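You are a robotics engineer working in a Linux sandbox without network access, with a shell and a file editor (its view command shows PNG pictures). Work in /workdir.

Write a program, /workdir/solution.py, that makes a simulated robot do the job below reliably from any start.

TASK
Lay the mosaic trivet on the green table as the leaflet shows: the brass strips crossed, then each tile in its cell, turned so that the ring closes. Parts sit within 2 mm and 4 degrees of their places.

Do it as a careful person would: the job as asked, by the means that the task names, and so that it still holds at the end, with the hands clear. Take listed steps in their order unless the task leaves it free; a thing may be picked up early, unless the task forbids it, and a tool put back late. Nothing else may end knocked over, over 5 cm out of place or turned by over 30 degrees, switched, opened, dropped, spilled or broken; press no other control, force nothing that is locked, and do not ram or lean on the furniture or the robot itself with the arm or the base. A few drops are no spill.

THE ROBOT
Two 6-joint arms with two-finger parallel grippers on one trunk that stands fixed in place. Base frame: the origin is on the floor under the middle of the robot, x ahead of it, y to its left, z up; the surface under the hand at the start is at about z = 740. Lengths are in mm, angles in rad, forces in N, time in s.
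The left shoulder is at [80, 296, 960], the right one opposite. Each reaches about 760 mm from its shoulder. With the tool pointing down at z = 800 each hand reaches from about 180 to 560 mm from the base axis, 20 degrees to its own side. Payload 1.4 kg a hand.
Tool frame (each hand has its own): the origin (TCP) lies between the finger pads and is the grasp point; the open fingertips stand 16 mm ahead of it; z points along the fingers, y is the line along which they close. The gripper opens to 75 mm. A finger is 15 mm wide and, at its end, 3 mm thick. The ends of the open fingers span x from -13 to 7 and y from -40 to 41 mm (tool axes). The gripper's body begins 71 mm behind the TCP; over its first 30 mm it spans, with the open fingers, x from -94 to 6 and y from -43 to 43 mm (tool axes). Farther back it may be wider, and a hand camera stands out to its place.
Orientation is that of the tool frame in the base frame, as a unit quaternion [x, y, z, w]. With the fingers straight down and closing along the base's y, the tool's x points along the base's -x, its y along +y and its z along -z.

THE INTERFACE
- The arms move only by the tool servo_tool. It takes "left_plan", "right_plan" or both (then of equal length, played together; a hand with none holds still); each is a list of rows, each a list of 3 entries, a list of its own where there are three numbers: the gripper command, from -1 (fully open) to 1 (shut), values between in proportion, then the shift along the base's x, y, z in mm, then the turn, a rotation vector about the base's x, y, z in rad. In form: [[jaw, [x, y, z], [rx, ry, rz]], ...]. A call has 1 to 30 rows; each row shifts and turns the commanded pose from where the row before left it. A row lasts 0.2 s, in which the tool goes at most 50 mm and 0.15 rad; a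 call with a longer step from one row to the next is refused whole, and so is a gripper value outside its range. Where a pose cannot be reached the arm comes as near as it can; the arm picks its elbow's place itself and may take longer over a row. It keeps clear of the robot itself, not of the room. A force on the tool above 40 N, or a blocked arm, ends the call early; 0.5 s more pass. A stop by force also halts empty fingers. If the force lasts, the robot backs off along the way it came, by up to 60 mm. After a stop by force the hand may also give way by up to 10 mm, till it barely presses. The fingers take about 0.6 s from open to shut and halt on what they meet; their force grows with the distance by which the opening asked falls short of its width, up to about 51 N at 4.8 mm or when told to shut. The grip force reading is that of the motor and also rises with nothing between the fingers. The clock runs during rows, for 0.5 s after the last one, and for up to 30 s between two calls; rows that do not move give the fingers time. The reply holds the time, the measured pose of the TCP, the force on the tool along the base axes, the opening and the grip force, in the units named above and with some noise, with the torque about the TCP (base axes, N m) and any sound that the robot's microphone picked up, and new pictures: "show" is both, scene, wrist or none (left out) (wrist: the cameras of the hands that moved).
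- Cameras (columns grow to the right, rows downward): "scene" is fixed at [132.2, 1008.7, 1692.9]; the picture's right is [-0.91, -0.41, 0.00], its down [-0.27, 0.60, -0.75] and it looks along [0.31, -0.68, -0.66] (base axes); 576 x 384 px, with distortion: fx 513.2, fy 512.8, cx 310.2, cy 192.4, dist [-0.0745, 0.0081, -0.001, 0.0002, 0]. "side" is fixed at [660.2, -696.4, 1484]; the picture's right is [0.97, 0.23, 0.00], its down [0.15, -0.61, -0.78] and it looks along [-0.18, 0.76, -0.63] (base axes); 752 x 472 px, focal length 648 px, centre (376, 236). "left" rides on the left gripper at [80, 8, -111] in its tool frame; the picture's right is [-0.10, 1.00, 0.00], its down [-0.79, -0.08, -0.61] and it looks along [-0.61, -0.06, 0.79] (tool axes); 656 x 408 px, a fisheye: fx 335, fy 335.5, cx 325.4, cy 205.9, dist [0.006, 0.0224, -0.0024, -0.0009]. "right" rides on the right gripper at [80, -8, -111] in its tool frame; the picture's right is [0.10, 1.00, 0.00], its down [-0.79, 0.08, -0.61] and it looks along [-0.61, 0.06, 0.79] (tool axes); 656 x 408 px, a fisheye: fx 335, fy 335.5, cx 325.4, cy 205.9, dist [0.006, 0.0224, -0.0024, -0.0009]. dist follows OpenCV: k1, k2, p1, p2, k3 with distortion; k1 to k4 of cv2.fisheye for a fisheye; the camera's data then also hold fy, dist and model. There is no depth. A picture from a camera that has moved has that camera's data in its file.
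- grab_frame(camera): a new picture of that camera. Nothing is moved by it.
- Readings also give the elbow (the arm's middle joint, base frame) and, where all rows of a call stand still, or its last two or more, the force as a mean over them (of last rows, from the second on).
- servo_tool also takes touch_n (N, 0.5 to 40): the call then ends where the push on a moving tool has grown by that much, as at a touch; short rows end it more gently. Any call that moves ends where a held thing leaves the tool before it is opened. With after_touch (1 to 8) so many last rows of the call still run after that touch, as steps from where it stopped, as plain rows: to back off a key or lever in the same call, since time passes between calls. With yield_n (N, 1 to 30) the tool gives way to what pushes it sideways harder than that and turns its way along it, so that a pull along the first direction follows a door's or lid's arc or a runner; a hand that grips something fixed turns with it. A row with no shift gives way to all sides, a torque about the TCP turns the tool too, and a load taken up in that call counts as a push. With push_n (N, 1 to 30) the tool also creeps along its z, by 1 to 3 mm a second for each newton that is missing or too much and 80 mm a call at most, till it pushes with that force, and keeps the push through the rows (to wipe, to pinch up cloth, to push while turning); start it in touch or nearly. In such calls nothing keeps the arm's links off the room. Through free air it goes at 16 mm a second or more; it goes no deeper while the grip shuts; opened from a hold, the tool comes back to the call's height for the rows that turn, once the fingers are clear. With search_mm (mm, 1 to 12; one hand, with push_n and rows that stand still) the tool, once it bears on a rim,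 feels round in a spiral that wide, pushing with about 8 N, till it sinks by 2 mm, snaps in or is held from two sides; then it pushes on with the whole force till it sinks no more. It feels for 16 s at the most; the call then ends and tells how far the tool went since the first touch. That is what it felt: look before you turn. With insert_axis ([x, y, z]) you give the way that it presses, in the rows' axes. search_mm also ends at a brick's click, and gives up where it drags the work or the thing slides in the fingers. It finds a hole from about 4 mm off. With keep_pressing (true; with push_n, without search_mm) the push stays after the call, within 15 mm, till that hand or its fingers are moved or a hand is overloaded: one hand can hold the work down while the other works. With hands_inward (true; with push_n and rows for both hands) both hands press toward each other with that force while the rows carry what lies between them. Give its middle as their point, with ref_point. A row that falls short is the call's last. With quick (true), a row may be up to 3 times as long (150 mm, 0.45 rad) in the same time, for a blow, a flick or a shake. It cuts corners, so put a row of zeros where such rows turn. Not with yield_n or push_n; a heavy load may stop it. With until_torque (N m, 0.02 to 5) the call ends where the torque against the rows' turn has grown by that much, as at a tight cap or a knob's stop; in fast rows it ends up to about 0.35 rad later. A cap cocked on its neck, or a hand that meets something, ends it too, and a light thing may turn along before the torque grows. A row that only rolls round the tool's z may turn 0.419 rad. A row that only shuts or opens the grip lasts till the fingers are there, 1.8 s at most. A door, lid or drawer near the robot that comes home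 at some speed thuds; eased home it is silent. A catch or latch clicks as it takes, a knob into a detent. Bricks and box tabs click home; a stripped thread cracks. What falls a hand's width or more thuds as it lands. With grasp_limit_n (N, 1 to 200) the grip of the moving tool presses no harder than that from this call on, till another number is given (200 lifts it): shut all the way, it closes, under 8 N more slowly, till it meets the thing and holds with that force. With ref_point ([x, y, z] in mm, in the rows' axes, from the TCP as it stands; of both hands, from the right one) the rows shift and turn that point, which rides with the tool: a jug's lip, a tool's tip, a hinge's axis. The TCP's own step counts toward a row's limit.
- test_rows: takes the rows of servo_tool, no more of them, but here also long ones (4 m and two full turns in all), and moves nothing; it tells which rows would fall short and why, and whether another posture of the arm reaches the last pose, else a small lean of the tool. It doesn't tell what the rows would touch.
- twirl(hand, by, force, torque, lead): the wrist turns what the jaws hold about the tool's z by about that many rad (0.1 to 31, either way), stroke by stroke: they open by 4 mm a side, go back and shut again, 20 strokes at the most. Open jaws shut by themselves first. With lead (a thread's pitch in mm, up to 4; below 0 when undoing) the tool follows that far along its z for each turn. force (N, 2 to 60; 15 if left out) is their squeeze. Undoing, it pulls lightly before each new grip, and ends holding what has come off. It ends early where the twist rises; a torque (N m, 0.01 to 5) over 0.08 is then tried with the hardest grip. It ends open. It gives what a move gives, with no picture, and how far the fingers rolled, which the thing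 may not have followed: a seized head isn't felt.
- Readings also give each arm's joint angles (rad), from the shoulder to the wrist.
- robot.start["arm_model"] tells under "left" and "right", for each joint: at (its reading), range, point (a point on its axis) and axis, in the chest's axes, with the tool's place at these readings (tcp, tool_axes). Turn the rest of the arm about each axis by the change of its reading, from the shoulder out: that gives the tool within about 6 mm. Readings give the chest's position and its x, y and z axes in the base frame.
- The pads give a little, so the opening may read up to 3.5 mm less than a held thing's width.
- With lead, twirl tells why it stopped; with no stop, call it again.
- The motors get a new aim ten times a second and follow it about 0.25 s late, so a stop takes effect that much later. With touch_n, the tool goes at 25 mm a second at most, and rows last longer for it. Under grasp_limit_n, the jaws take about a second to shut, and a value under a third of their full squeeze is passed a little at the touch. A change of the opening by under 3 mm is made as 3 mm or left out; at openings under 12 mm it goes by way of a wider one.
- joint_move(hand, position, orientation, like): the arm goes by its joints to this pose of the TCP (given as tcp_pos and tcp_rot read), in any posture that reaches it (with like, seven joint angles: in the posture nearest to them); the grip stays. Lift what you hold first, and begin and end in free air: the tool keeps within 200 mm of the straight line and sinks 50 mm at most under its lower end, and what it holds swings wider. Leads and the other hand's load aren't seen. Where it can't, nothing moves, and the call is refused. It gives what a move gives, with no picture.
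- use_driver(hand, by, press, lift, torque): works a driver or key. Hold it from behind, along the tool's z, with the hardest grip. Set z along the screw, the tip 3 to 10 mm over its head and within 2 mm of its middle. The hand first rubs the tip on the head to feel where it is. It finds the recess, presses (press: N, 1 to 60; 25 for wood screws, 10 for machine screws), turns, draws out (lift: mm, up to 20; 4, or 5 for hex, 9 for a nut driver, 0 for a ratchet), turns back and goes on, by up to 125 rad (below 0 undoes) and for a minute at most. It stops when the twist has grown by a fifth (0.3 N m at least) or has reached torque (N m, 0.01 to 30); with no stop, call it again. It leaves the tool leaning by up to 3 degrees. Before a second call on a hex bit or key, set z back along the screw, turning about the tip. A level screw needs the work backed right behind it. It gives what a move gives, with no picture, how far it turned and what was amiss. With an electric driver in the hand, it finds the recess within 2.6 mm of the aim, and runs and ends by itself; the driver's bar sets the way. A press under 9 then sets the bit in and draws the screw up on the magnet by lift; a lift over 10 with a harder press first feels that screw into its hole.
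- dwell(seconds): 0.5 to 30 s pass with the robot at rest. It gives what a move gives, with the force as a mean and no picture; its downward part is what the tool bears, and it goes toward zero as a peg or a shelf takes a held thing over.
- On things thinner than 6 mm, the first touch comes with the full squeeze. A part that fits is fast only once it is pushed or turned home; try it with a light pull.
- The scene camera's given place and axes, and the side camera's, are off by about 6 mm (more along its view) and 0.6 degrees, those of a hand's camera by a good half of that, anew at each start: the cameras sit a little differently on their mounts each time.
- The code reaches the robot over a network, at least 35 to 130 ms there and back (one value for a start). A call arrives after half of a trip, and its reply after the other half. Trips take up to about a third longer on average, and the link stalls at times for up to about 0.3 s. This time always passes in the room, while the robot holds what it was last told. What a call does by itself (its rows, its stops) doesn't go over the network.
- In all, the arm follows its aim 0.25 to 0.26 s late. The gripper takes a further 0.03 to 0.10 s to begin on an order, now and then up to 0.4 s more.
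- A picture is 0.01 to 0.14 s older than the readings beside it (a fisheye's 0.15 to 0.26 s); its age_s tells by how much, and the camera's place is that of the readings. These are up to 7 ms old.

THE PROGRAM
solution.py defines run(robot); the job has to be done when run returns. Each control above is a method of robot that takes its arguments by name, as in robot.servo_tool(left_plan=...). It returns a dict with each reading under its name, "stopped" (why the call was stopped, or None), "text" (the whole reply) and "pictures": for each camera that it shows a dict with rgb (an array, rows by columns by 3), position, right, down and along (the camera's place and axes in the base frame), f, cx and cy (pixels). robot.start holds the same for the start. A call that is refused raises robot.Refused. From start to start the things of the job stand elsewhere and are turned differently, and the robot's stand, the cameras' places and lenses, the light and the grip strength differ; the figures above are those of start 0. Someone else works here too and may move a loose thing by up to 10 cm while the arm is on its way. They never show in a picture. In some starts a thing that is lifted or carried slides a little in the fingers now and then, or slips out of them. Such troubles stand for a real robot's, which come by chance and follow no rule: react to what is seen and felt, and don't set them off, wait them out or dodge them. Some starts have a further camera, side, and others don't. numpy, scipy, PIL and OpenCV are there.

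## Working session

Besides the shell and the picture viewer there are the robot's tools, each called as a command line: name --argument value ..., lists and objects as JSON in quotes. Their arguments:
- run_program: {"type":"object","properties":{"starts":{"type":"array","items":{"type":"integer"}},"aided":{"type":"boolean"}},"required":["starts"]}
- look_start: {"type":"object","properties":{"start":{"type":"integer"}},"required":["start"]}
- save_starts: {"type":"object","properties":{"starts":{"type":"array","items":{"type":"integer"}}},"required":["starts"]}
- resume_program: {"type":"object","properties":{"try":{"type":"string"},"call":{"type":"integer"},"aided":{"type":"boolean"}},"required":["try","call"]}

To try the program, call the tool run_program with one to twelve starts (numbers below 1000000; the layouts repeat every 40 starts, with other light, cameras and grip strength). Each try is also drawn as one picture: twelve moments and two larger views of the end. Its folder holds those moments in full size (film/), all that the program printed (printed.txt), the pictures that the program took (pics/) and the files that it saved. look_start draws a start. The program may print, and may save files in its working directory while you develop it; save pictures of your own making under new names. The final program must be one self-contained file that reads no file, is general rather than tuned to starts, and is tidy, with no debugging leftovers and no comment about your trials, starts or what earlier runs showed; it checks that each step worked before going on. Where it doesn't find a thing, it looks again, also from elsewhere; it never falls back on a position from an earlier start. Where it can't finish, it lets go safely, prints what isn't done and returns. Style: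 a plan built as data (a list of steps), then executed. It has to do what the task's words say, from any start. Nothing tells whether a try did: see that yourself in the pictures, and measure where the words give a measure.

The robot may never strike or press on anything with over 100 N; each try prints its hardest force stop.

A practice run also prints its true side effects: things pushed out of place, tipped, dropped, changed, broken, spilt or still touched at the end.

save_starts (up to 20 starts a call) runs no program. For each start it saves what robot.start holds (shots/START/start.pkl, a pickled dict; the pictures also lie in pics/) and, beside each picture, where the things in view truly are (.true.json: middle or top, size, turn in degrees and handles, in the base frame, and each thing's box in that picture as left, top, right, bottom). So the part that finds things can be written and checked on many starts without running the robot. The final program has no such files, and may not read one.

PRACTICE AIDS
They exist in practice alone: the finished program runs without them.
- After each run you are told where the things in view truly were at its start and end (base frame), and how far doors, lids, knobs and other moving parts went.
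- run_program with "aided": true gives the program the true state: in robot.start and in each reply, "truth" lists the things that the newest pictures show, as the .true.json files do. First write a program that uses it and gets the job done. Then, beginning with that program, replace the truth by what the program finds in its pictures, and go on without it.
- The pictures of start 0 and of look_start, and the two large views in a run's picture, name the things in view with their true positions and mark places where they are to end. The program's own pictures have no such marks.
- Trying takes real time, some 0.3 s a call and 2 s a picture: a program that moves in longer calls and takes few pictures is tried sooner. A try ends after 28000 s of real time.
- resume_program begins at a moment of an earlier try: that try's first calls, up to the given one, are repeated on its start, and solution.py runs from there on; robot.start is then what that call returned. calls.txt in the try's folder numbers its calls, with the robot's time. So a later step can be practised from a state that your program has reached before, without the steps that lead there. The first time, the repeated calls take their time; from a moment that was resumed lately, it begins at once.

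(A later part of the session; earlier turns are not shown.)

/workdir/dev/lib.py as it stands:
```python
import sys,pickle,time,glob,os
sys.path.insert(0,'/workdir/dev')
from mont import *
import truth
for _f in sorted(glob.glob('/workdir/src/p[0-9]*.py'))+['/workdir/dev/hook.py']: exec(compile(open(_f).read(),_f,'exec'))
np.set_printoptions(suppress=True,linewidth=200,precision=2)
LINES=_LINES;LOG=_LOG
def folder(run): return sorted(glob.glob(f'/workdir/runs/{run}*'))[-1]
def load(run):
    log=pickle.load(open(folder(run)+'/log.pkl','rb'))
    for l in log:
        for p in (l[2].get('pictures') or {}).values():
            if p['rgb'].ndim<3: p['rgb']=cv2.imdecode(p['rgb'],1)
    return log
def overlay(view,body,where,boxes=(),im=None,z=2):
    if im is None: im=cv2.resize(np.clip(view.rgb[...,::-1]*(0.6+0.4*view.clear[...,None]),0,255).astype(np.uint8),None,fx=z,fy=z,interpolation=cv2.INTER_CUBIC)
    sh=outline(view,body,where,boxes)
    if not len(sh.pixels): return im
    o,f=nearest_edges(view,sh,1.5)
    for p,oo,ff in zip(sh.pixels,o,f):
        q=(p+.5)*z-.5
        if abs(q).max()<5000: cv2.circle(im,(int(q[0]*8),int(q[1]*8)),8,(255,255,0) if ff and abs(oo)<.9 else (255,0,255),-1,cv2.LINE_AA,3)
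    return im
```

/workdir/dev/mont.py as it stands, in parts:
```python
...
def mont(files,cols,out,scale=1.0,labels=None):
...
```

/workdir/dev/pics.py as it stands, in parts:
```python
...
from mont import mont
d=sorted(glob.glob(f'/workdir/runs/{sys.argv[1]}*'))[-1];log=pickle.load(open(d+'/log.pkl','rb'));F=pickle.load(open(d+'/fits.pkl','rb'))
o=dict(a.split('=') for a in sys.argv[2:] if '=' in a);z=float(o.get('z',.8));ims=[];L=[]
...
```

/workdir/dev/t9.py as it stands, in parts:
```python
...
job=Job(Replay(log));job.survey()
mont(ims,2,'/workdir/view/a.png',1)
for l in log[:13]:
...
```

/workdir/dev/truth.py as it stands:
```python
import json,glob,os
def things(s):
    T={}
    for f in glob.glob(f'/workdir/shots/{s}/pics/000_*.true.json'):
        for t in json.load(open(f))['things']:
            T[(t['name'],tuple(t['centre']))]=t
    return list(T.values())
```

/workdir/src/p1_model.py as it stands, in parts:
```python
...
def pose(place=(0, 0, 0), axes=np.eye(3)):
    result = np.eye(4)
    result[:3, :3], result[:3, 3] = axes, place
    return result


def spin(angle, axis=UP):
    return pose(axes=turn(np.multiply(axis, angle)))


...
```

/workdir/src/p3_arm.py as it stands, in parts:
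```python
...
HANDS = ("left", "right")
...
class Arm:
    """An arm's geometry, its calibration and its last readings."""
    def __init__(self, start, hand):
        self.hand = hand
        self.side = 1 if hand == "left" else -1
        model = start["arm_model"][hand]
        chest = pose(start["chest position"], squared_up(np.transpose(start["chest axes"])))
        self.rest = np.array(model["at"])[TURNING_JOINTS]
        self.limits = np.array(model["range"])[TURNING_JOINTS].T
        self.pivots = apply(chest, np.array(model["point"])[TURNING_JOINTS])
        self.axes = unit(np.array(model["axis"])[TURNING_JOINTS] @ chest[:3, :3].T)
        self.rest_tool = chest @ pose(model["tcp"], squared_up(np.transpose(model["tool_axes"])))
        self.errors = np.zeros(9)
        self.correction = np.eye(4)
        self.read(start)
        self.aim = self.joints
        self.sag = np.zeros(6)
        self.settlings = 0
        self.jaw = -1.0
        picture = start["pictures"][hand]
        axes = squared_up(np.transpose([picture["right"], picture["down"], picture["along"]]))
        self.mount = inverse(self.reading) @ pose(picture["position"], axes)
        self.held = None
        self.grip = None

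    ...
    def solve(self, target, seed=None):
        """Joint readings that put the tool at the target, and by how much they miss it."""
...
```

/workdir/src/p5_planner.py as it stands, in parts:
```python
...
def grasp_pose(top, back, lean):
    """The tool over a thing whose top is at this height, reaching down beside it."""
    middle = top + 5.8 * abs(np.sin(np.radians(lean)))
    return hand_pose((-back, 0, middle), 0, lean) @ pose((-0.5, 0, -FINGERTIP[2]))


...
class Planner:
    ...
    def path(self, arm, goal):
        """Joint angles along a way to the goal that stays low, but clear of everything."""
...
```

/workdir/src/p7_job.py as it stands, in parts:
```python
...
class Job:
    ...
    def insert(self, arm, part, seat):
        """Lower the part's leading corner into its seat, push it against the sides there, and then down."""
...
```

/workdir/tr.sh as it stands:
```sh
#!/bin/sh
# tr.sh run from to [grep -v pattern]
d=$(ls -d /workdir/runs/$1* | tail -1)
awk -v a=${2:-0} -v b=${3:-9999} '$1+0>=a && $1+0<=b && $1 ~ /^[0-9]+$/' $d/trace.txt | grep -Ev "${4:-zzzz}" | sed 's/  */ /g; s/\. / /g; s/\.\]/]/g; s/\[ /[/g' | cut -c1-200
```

```bash
cd /workdir; ./tr.sh 015_start3 12 999 'glide|strip\?|tiles|frame sup .* chi [0-4]\.' | cut -c1-130
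```

```text
 12 frame sup 0.99 vis 0.86 chi 6.1
 12 frame sup 0.98 vis 0.38 chi 5.0
 12 frame 6 [479.4 55.7 751.7] -0.3775931252248469 [59.9 -0.3 -1.6 -1.1]
 12 errors [array([-5., 8., -13., 5., -18., -58., -1., -2., 2]), array([-2., -11., -23., -48., -12., 25., -20., -3., -6])]
 12 STEP [27 0]
 16 side sup 0.85 vis 1.00 notch 2.56 [342.8 -92.9 759 ] [0.7 -1.7]
 16 move brass strip left cost 0.2 True lean 20 from [343 -93] to [506 56]
 18 part sup 0.93 vis 1.00 [1.6 -0.1 -1.4] [-0 -0 -0.7]
 21 part sup 0.84 vis 1.00 [0.7 1.8 -0.3] [-0 0 0.3]
 21 align [-1.4 -0.4 0.8] 0.1
 22 width 1.7
 25 held sup 0.90 vis 0.37 [0.4 0.1 -0 ] [-0 -0 0.3]
 27 align [-0.5 -0.9 -1.7] 0.0
 28 catch lead [-0.6 -2.5 2.8] [-0.4 -2.1 7.6] [-3.3 0 0.1] [0 1] 1.7
 29 home lead [0 0.9 -2 ] [0.2 1 -1.2] [-0.5 -0.1 0.1] [0 1] 1.7
 34 part sup 0.65 vis 0.88 [-0.1 -0.4 -0.4] [-0 -0.1 -0.4]
 34 RESULT [-0.4 0.1 -0.4] [-0.1 0 -0.4]
 34 STEP [-27 0]
 36 side sup 0.85 vis 1.00 notch 2.35 [341.5 -128.3 759.4] [0.4 -0.8]
 36 move brass strip left cost 0.2 True lean 20 from [341 -128] to [452 56]
 38 part sup 0.90 vis 1.00 [-0.7 -0.3 -2.1] [-0 0 -0.8]
 41 part sup 0.83 vis 1.00 [0.1 0.4 -0.1] [-0 -0 0.1]
 41 align [0.2 -0.7 2.8] -0.0
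 42 align [-0.5 0.5 0.4] -0.1
 43 width 1.7
 46 held sup 0.83 vis 0.37 [0.4 -0.2 -0 ] [-0 -0 0.1]
 48 align [-3.2 -1 -1.8] 0.3
 49 align [-1 -2.1 -1.3] 0.2
 50 align [-0.5 -0.1 0.4] 0.1
 51 catch lead [0.1 -3.3 4.8] [0.1 -2.8 10 ] [-3.6 -0.1 0 ] [0 1] 1.7
 52 home lead [0.3 0 -1.7] [0.3 0.1 -0.9] [-0.6 0.1 -0 ] [0 1] 1.7
 57 part sup 0.61 vis 0.85 [1.4 0.2 0.7] [-0 0.4 0.3]
 57 RESULT [0.2 -1.4 0.7] [0.4 0 0.3]
 57 STEP [0 27]
 59 side sup 0.90 vis 1.00 notch -2.20 [337.1 -163.7 759 ] [0.1 -0.9]
 59 move brass strip left cost 0.2 True lean 20 from [337 -164] to [480 82]
 61 part sup 0.93 vis 1.00 [0.2 -1.1 1.4] [-0 0 0.4]
 64 part sup 0.87 vis 1.00 [0.8 -0.2 0.2] [-0 0 -0.1]
 64 align [0.2 -0.1 -0 ] 0.1
 65 width 2.0
 68 held sup 0.53 vis 0.37 [-0.7 -0.3 0.1] [-0 0 -0.5]
 70 align [-2 1.5 -0 ] -0.1
 71 align [-0.5 0.8 -1.2] -0.1
 72 catch lead [1.6 -0.5 3.3] [1.2 -0.3 8.3] [-0.2 -3.4 0.1] [-1 -0] 2.0
 73 home lead [-0.4 -0.5 -2.1] [-0.5 -0 -1.3] [-0.3 -0.5 0.3] [-1 -0] 2.0
 78 part sup 0.78 vis 0.79 [0.5 -0.1 -2.8] [0 -0.6 -0.1]
 78 RESULT [0.5 0.1 2.8] [0 0.6 0.1]
 78 STEP [0 -27]
 80 side sup 0.90 vis 1.00 notch -2.11 [334.3 -198.6 759.8] [-0.2 -0.8]
 80 move brass strip right cost 0.1 True lean 20 from [334 -199] to [480 28]
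 84 part sup 0.99 vis 1.00 [4.7 -6.3 10.4] [0 -0 0.2]
 87 part sup 0.78 vis 1.00 [1.4 -0.8 0.3] [0 -0 0.1]
 87 align [-2.9 -1.9 -1.3] 0.0
 88 align [-0.6 -0.6 -0.9] 0.1
 89 width 1.7
 92 held sup 0.83 vis 0.35 [0.1 0.9 0.1] [0 -0.1 0.9]
 94 align [-3.6 0.5 -1.2] 0.3
 95 align [-1.8 -1.3 -2.3] 0.1
 96 align [-0.1 -1 -1.6] -0.0
 97 catch lead [4.7 0.4 4.3] [4.2 0 9.7] [0.1 -3.7 -0.3] [-1 -0] 1.7
 98 home lead [-0.4 0 -0.3] [-0.5 -0.1 0.6] [0 -0.7 -0.1] [-1 -0] 1.7
103 part sup 0.73 vis 0.85 [0.7 0.3 -3 ] [-0 -0.4 -0.2]
103 RESULT [0.7 -0.3 3 ] [-0 0.4 0.2]
103 STEP black
103 move black tile left cost 3.9 True lean 35 from [662 189] to [481 58]
107 part sup 0.81 vis 1.00 [0.9 1.8 0.3] [0.3 -0.2 0.4]
110 part sup 0.81 vis 1.00 [0.2 1.2 1.2] [-0 0.2 -0 ]
110 align [-0.8 -1.2 -1.3] 0.1
111 width 49.0
114 held sup 0.80 vis 0.78 [-0.7 -0.1 0.5] [-0.1 -0 0.2]
116 align [-3.3 0.6 -3.1] -0.3
117 align [-2.8 2.1 -2.8] -0.1
118 align [-1.2 0.8 -1.1] 0.1
119 catch lead [2.5 0.6 4.4] [1.7 0.1 8.2] [4.2 -4.6 0.2] [-1 -1] 49.0
120 home lead [1.4 -1.8 4.7] [1.2 -1.8 5.3] [0.2 -1.2 0.2] [-1 -1] 49.0
125 part sup 0.82 vis 0.86 [1.4 -1 -0.7] [-0 -0.3 -0.3]
125 RESULT [1.4 -1 -0.7] [-0 -0.3 -0.3]
125 STEP purple
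125 move purple tile left cost 4.3 True lean 0 from [579 320] to [427 58]
127 part sup 0.93 vis 1.00 [3.2 4.2 -0.6] [0.6 -0.5 0.1]
130 part sup 0.89 vis 1.00 [-0.8 -0.7 0.8] [0.3 0.2 -0.2]
130 align [-1.6 0.9 1 ] 0.3
131 width 49.0
134 held sup 0.95 vis 0.77 [0.8 0 1.1] [0.1 -0.3 -0.1]
136 align [-0.8 0 -2.1] 0.1
137 catch lead [1 2.5 3.2] [0.3 1.9 7 ] [4.2 -4.6 0 ] [-1 -1] 49.0
138 home lead [-1.3 -1.5 4.2] [-1.3 -1.6 4.6] [0.3 -0.5 -0.2] [-1 -1] 49.0
143 part sup 0.88 vis 0.84 [1.7 -0.1 1.1] [0.6 -0.7 0 ]
143 RESULT [-1.7 0.1 1.1] [-0.6 0.7 0 ]
143 STEP teal
143 move teal tile left cost 4.8 True lean 20 from [584 241] to [481 3]
145 part sup 0.90 vis 1.00 [-4.9 -1 0.2] [-0.7 -0.3 0.2]
148 part sup 0.81 vis 1.00 [0.4 1.2 0.5] [0.4 0.2 -0.3]
148 align [-3.2 -0.3 -2.2] 0.5
149 align [1.5 0.5 2.7] -0.2
150 align [1 -0.7 2.1] -0.2
151 align [0.3 0.6 0.9] 0.0
152 width 49.0
155 held sup 0.86 vis 0.80 [0.1 0.5 -0.8] [0.3 0.2 0.3]
157 align [-3.4 0.8 -4.1] 0.0
158 align [-0.7 0.3 -1 ] 0.2
159 catch lead [1.6 1.8 5.3] [0.9 1.2 9.1] [4.2 -4.5 0 ] [-1 -1] 49.0
160 home lead [0.1 -2.1 2.9] [-0 -2.1 3.3] [0.2 -0.7 0 ] [-1 -1] 49.0
165 part sup 0.98 vis 0.84 [0.9 -0.6 -0.1] [-0.4 -0.1 -0.2]
165 RESULT [-0.6 -0.9 -0.1] [-0.1 0.4 -0.2]
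165 STEP red
165 move red tile right cost 5.2 True lean 42 from [499 -179] to [480 111]
169 part sup 0.87 vis 1.00 [2 2.9 -0.5] [-0.2 0.6 0.6]
172 part sup 0.91 vis 1.00 [-1.4 -0.5 1 ] [-0.2 -0.5 -0.3]
172 align [3.2 1.8 -0.7] 0.4
173 width 48.7
176 held sup 0.37 vis 0.73 [-0.5 0.3 2.2] [-0.7 -4.3 0.1]
176 frame sup 0.71 vis 0.69 chi 8.8
```

```bash
cd /workdir && for s in 0 1 2; do echo == $s; ./tr.sh 015_start$s 13 999 'strip\?|tiles' | tail -12| cut -c1-130; done; cat > dev/pics2.py <<'EOF'
"usage: pics2.py run:call ... [z=1] [c=3] [crop=..] [raw]"
import sys,pickle,glob,cv2,numpy as np
sys.path.insert(0,'/workdir/dev')
from mont import mont
o=dict(a.split('=') for a in sys.argv[1:] if '=' in a);z=float(o.get('z',.8));ims=[];L=[];C={}
for a in [a for a in sys.argv[1:] if ':' in a]:
    run,ns=a.split(':')
    if run not in C:
        d=sorted(glob.glob(f'/workdir/runs/{run}'.replace('s','_start',1) if False else '/workdir/runs/'+run.replace('s','_start')))[-1];C[run]=pickle.load(open(d+'/log.pkl','rb')),pickle.load(open(d+'/fits.pkl','rb'))
    log,F=C[run];I=[i for i,l in enumerate(log) if l[2]['pictures']]
    for n in ns.split(','):
      n=min(I,key=lambda i:abs(i-int(n)))
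      for c,p in log[n][2]['pictures'].items():
        im=cv2.resize(cv2.imdecode(p['rgb'],1)[...,::-1],None,fx=z,fy=z,interpolation=cv2.INTER_CUBIC if z>1 else cv2.INTER_AREA)
        for k,name,px,ok in F:
            if k==n and 'raw' not in sys.argv:
                for q,g in zip((px+.5)*z-.5,ok):
                    if abs(q).max()<5000: cv2.circle(im,(int(q[0]*8),int(q[1]*8)),7,(255,255,0) if g else (255,0,255),-1,cv2.LINE_AA,3)
        im=np.ascontiguousarray(im[::-1,::-1])
        if 'crop' in o:
            x0,y0,x1,y1=[int(float(v)*z) for v in o['crop'].split(',')];im=im[y0:y1,x0:x1]
        ims.append(im);L.append(f'{run}:{n}')
mont(ims,int(o.get('c',3)),'/workdir/view/a.png',1,L)
EOF
python dev/pics2.py 015s0:37 015s1:21 015s2:16 015s3:178 z=1.2 c=2
```

```text
== 0
 28 frame sup 0.89 vis 0.89 chi 0.6
 28 align [-1.9 -2.2 -3.5] 0.3
 29 glide [4 -5 18 -14 2 5] [-1.8 -1.2 -2 ] [-0 -1 -6 3 -1 -2]
 29 align [1.1 -1.8 -1.9] 0.0
 30 glide [-1 2 3 2 2 -4] [-1.2 1.3 -2.1] [-2 1 -13 9 -2 -4]
 30 align [-1.4 -1.2 -1.9] -0.1
 31 glide [0 -1 6 -9 -2 1] [0.5 -0.5 -0.7] [-1 1 -14 8 -3 -3]
 31 catch lead [0.6 -3 2.1] [0.6 -2.6 7.4] [-3.6 -0.2 0 ] [0 1] 1.7
 32 glide [-0 -5 -14 17 -13 3] [0.4 -2.3 6.4] [-1 1 -14 8 -3 -3]
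 32 home lead [0.2 0.4 -0.4] [0.3 0.5 0.7] [-0.7 0.2 0.1] [0 1] 1.7
 37 frame sup 0.91 vis 0.82 chi 0.6
 37 part sup 0.44 vis 0.88 [-0.1 -0.4 -0.9] [-0 -0.6 0 ]
== 1
 16 side sup 0.94 vis 1.00 notch 1.97 [389.4 -112 748.9] [1.9 0.2]
 16 move brass strip left cost 0.2 True lean 22 from [389 -112] to [509 8]
 18 part sup 0.79 vis 1.00 [6.9 -0.7 -7.9] [-0 0 -2.4]
 20 glide [2 -5 -7 6 -1 0] [0.1 -2.4 4.4] [0 0 0 0 0 0]
 21 part sup 0.59 vis 1.00 [4.7 0.4 0.3] [0 0 0.8]
== 2
 16 side sup 0.00 vis 0.00 notch 0.06 [270 -74.6 744.3] [0 0]
```

View /workdir/view/a.png

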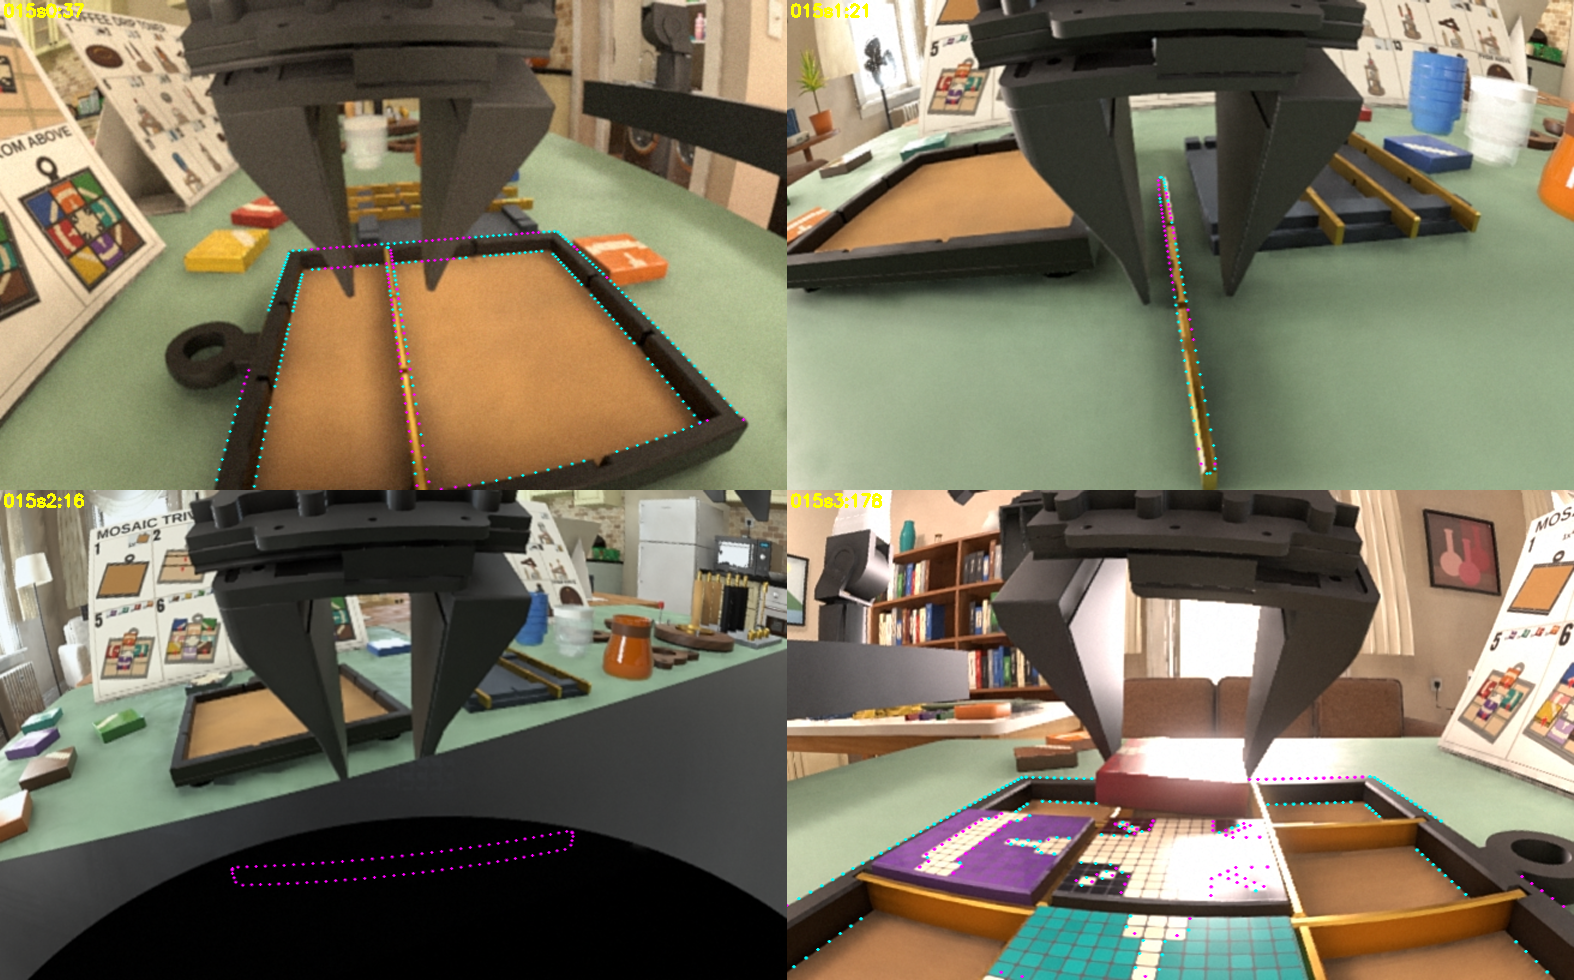

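```bash
cd /workdir && python dev/pics2.py 015s1:18,21 015s0:37 015s3:68,78,57 z=2.4 c=6 crop=290,130,400,408 && cp view/a.png view/b.png && python - <<'EOF'
import cv2,numpy as np,sys,pickle
sys.path.insert(0,'/workdir/dev')
a=cv2.imread('/workdir/view/b.png')
import glob
ims=[cv2.imread(f) for f in ['/workdir/shots/2/pics/000_scene.png']+sorted(glob.glob('/workdir/runs/015_start2/film/*.png'))[-1:]]
h=430
b=np.hstack([cv2.resize(i,(int(i.shape[1]*h/i.shape[0]),h)) for i in ims])
W=max(a.shape[1],b.shape[1]);pad=lambda x:np.pad(x,((0,0),(0,W-x.shape[1]),(0,0)))
cv2.imwrite('/workdir/view/a.png',np.vstack([pad(a),pad(b)]))
log=pickle.load(open('/workdir/runs/015_start2/log.pkl','rb'));print(log[16][2]['text'][:420]);print(log[16][2]['pictures']['left']['position'] if 'left' in log[16][2]['pictures'] else log[16][2]['pictures']['right']['position']);print(log[15][2]['text'][-400:])
EOF
```

```text
time: 39.9
left_tcp_pos: [253.2, -72.5, 817.5]
left_tcp_rot: [0.123, 0.958, -0.068, 0.251]
left_wrist_force: [0.0, 0.4, 0.4]
left_mean force: [-0.04, -0.15, 0.38]
left_torque: [-0.02, -0.02, 0.0]
left_width: 26.0
left_gripper_force: 0.1
left_joint angles: [1.157, 0.489, 0.0, 1.916, 0.339, 1.927, 0.829]
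left_elbow: [117.9, 168.1, 1193.0]
right_tcp_pos: [276.6, -387.1, 941.6]
right_tcp_rot: [0.046, 0.999, 0.016, -0.015
[136.1 -27.  871.9]
0.999, 0.016, -0.015]
right_wrist_force: [1.4, -0.6, 0.3]
right_torque: [-0.05, 0.01, -0.03]
right_width: 75.0
right_gripper_force: 0.1
right_joint angles: [-0.349, 0.063, 0.0, 1.92, 1.197, 1.55, -0.258]
right_elbow: [94.0, -311.8, 1223.0]
left joints allow a turn about the tool's z of: [0.0, -1.222]
chest position: [-0.1, 0.2, 959.9]
chest axes: [[1.0, 0.0, 0.0], [0.0, 1.0, 0.0], [0.0, 0.0, 1.0]]
```

View /workdir/view/a.png

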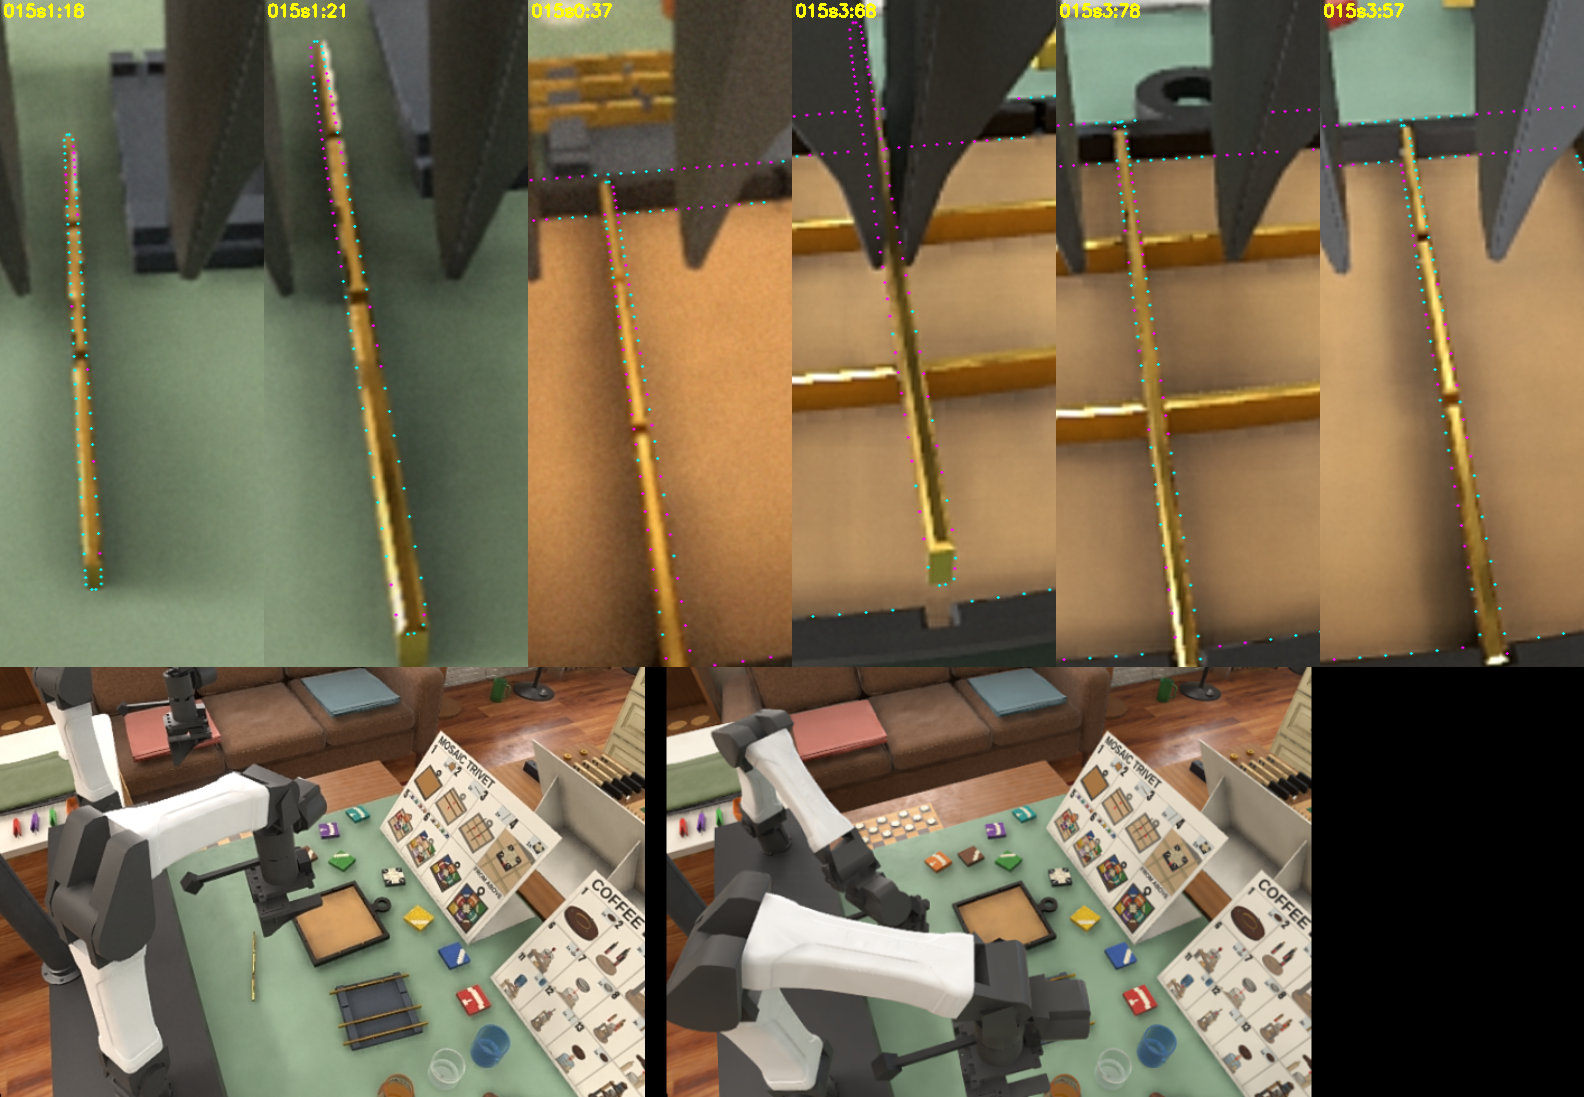

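```bash
cd /workdir && ./tr.sh 015_start3 12 999 | grep -E 'glide|move' | cut -c1-110 | awk '/move/{print;next}{print}' | sed -n '1,75p' | grep -v zzz | cut -c1-95 | tail -52; cat > dev/t10.py <<'EOF'
from lib import *
import json
st=pickle.load(open('/workdir/shots/2/start.pkl','rb'));p=st['pictures']['scene']
for u,v in ((150,159),(223,384),(45,155),(48,330)):
    d=np.array(p['right'])*(u-p['cx'])/p['f']+np.array(p['down'])*(v-p['cy'])/p['f']+p['along']
    print((p['position']+d*(893-p['position'][2])/d[2]).round())
for s in range(30):
    T=truth.things(s)
    if not T: continue
    st=pickle.load(open(f'/workdir/shots/{s}/start.pkl','rb'));arms=[Arm(st,h) for h in HANDS]
    for t in T:
        if 'tile' not in t['name']: continue
        c=np.array(t['centre']);r=min(np.linalg.norm(c[:2]-a.pivots[0,:2]) for a in arms)
        if r<640: continue
        W=pose(c)@spin(np.radians(t['yaw']));res=[]
        for skew,back,lean in ((0,12,49),(0,17,49),(12,12,49),(24,12,49),(24,17,52)):
            best=-1
            for a in arms:
                if np.linalg.norm(c[:2]-a.pivots[0,:2])>760: continue
                for q in range(4):
                    for sg in (-1,1):
                        j,m=a.solve(W@spin(q*np.pi/2+sg*np.radians(skew))@grasp_pose(0,back,lean))
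                        if m<1: best=max(best,j[2])
            res.append(best)
        print(s,t['name'][:6],c[:2],round(r),np.round(res,2))
print(arms[0].pivots,arms[0].rest,arms[0].limits)
EOF
python dev/t10.py
```

```text
 16 move brass strip left cost 0.2 True lean 20 from [343 -93] to [506 56]
 20 glide [-1 1 -0 6 -1 5] [-0.5 1.3 -0.5] [0 0 0 0 0 0]
 26 glide [1 2 2 -2 2 1] [-0.6 0.1 -1.6] [0 -0 0 -2 0 -2]
 28 glide [2 1 0 -0 4 4] [-0.4 -0.1 -0.4] [-0 -1 -1 -0 -1 -2]
 29 glide [1 -10 2 1 -7 4] [0.1 -1.9 4.6] [-0 -1 -1 -0 -1 -2]
 36 move brass strip left cost 0.2 True lean 20 from [341 -128] to [452 56]
 40 glide [-0 -3 -0 2 1 2] [0.3 -0.3 1.7] [-0 -0 -0 -0 -0 -1]
 42 glide [-0 0 -3 6 -2 -1] [-0.4 0.5 0.5] [-0 2 -0 -1 -1 -2]
 47 glide [1 6 -1 5 4 1] [-1.6 1.2 -2.5] [0 1 0 -2 0 -1]
 49 glide [-1 1 3 2 -1 3] [-1.7 0.9 -1.4] [-0 -2 1 -4 -2 -1]
 50 glide [-1 -2 2 -0 -1 0] [-0 0.5 0.4] [0 -3 -0 -5 -1 -3]
 51 glide [1 -4 -0 2 -1 2] [0.1 -0.7 1.9] [0 -2 -1 -5 -1 -3]
 52 glide [2 -8 -7 10 -9 3] [0.3 -2.7 5 ] [0 -2 -1 -5 -1 -3]
 59 move brass strip left cost 0.2 True lean 20 from [337 -164] to [480 82]
 63 glide [-1 3 -0 -4 2 2] [1 -0 -1.2] [0 -1 -0 -1 -0 -1]
 69 glide [1 -0 3 5 -3 -2] [-2.5 0.3 -1 ] [0 -1 -0 0 -1 -1]
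 71 glide [-0 2 1 -1 -0 -2] [-0.5 0.6 -1.3] [-0 -1 -2 -2 1 0]
 72 glide [0 -3 4 -1 -3 3] [-0.9 -0.3 0.2] [-0 -2 -2 -2 1 1]
 73 glide [-2 -10 -1 1 1 3] [2.4 -0 4.5] [-0 -2 -2 -2 1 1]
 80 move brass strip right cost 0.1 True lean 20 from [334 -199] to [480 28]
 86 glide [-2 6 6 -8 -2 -0] [-1.6 -0.9 -2.6] [0 0 0 0 0 0]
 88 glide [-2 2 2 -2 -4 -4] [-0.6 -0.5 -0.9] [1 -3 -3 4 1 0]
 93 glide [3 -4 11 -1 -1 3] [-3.1 0 -1.2] [1 -2 -2 3 1 1]
 95 glide [1 -3 16 -9 0 -1] [-1.7 -1.1 -2.4] [-1 -0 -8 3 2 -1]
 96 glide [-1 2 3 -3 -0 -1] [-0 -1 -1.7] [-1 1 -13 6 2 -0]
 97 glide [-2 3 -11 5 2 2] [2.1 0.1 1.5] [-1 1 -14 7 2 0]
 98 glide [-1 -11 -3 5 7 -1] [2.4 -0.1 6.4] [-1 1 -14 7 2 0]
103 move black tile left cost 3.9 True lean 35 from [662 189] to [481 58]
109 glide [-1 1 1 0 -2 2] [-0.5 0.1 -1 ] [-0 -0 -1 -0 0 0]
115 glide [2 5 3 3 -5 -0] [-2.9 0.3 -3.6] [0 -1 -1 -0 1 -1]
117 glide [-2 1 8 -0 -5 -1] [-2.5 2 -2.9] [-1 -3 -2 -2 3 -0]
118 glide [-0 2 -2 8 -1 2] [-1.1 0.8 -1.1] [-0 -3 -5 -2 5 0]
119 glide [3 -2 -1 2 0 6] [-0.2 -1.7 1.3] [0 -4 -5 -4 6 -1]
120 glide [-1 -17 0 -0 14 -7] [3.9 1.1 8.1] [0 -4 -5 -4 6 -1]
125 move purple tile left cost 4.3 True lean 0 from [579 320] to [427 58]
129 glide [1 4 -10 2 4 3] [1.9 0.1 0.9] [0 -2 -2 -2 3 -0]
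135 glide [-1 3 3 -1 -2 2] [-0.8 0.7 -2 ] [-0 -2 2 -2 0 -1]
137 glide [-0 -10 19 -12 -5 0] [-1.5 0.2 0.1] [0 -4 0 -1 1 -2]
138 glide [-0 -14 -7 17 9 -4] [1.6 1.3 7.6] [0 -4 0 -1 1 -2]
143 move teal tile left cost 4.8 True lean 20 from [584 241] to [481 3]
147 glide [1 3 4 0 -1 5] [-2 -0.5 -2.7] [0 -2 0 -0 1 -1]
149 glide [0 -1 -9 7 3 -4] [1.5 0.3 2.7] [-0 -4 -2 -0 1 -4]
150 glide [0 -0 -9 8 -3 -2] [0.9 -0.7 2.1] [-0 -3 1 -3 0 -2]
151 glide [-2 -3 3 -3 -2 -1] [0.3 0.6 0.9] [-0 -3 3 -5 1 -2]
156 glide [1 -1 15 -6 -3 3] [-3.2 0.9 -3.6] [-0 -1 1 -2 1 -1]
158 glide [-1 4 -4 5 -3 3] [-0.6 0.3 -1.1] [-1 -1 -7 1 2 -2]
159 glide [1 -8 7 -1 -3 2] [-0.9 -0.6 2.2] [-0 -2 -6 -1 3 -3]
160 glide [-1 -11 -4 6 10 -4] [2.8 0.9 6.2] [-0 -2 -6 -1 3 -3]
165 move red tile right cost 5.2 True lean 42 from [499 -179] to [480 111]
171 glide [-4 1 3 -14 -2 -7] [2 -0.6 -0.7] [-0 0 -7 3 1 0]
177 glide [-0 17 -26 28 5 -2] [-1.5 -2.2 -4 ] [1 -0 -4 6 1 2]
[186. 200. 893.]
[ 202. -366.  893.]
[-44. 319. 893.]
[ -45. -159.  893.]
0 yellow [677. -22.] 677 [0.59 0.68 0.82 0.95 1.1 ]
2 black  [664.  30.] 662 [1.12 1.16 1.13 1.07 1.2 ]
3 yellow [664.  -9.] 670 [0.91 0.96 1.03 1.05 1.19]
4 yellow [ 706. -130.] 668 [0.62 0.68 0.91 1.04 1.17]
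6 blue m [ 699. -256.] 641 [1.31 1.34 1.29 1.22 1.33]
6 orange [784. 232.] 727 [-1 -1 -1 -1 -1]
6 red mo [ 713. -353.] 655 [1.16 1.2  1.19 1.15 1.27]
7 blue m [ 717. -267.] 658 [1.17 1.21 1.14 1.04 1.17]
7 teal m [711. -33.] 704 [-1.    0.46  0.58  0.59  0.84]
7 yellow [ 709. -190.] 658 [1.16 1.2  1.14 1.05 1.17]
8 orange [736. 279.] 676 [0.46 0.56 0.83 0.96 1.11]
8 red mo [667. -14.] 671 [0.91 0.97 0.9  0.96 1.1 ]
9 yellow [660. -36.] 656 [0.89 0.94 1.08 1.17 1.29]
15 orange [761. 191.] 710 [-1.   -1.   -1.    0.45  0.77]
15 purple [680.  43.] 671 [0.64 0.71 0.91 1.02 1.16]
18 yellow [669. -32.] 665 [1.03 1.08 1.1  1.08 1.21]
19 black  [684.  77.] 662 [1.01 1.05 1.11 1.13 1.25]
21 yellow [672. -82.] 650 [1.15 1.19 1.23 1.23 1.34]
22 yellow [665.  45.] 657 [1.07 1.11 1.16 1.18 1.3 ]
24 yellow [669. -20.] 670 [1.   1.05 1.05 1.02 1.16]
26 teal m [752. 282.] 692 [0.79 0.86 0.79 0.67 0.88]
26 yellow [657. -56.] 645 [0.79 0.83 1.06 1.2  1.32]
29 yellow [648.  11.] 655 [1.01 1.06 1.14 1.19 1.31]
[[  60.   300.1  919.3]
 [  79.4  295.4  960.2]
 [ 123.2  284.8 1220.3]
 [ 367.7  225.5 1202. ]
 [ 406.1  216.2 1128. ]
 [ 367.7  225.3 1092.7]] [0.24 0.17 1.71 1.26 1.56 0.24] [[-2.58 -1.54  0.03 -1.54  0.03 -2.06]
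 [ 3.02  2.06  3.05  1.54  3.11  2.06]]
```

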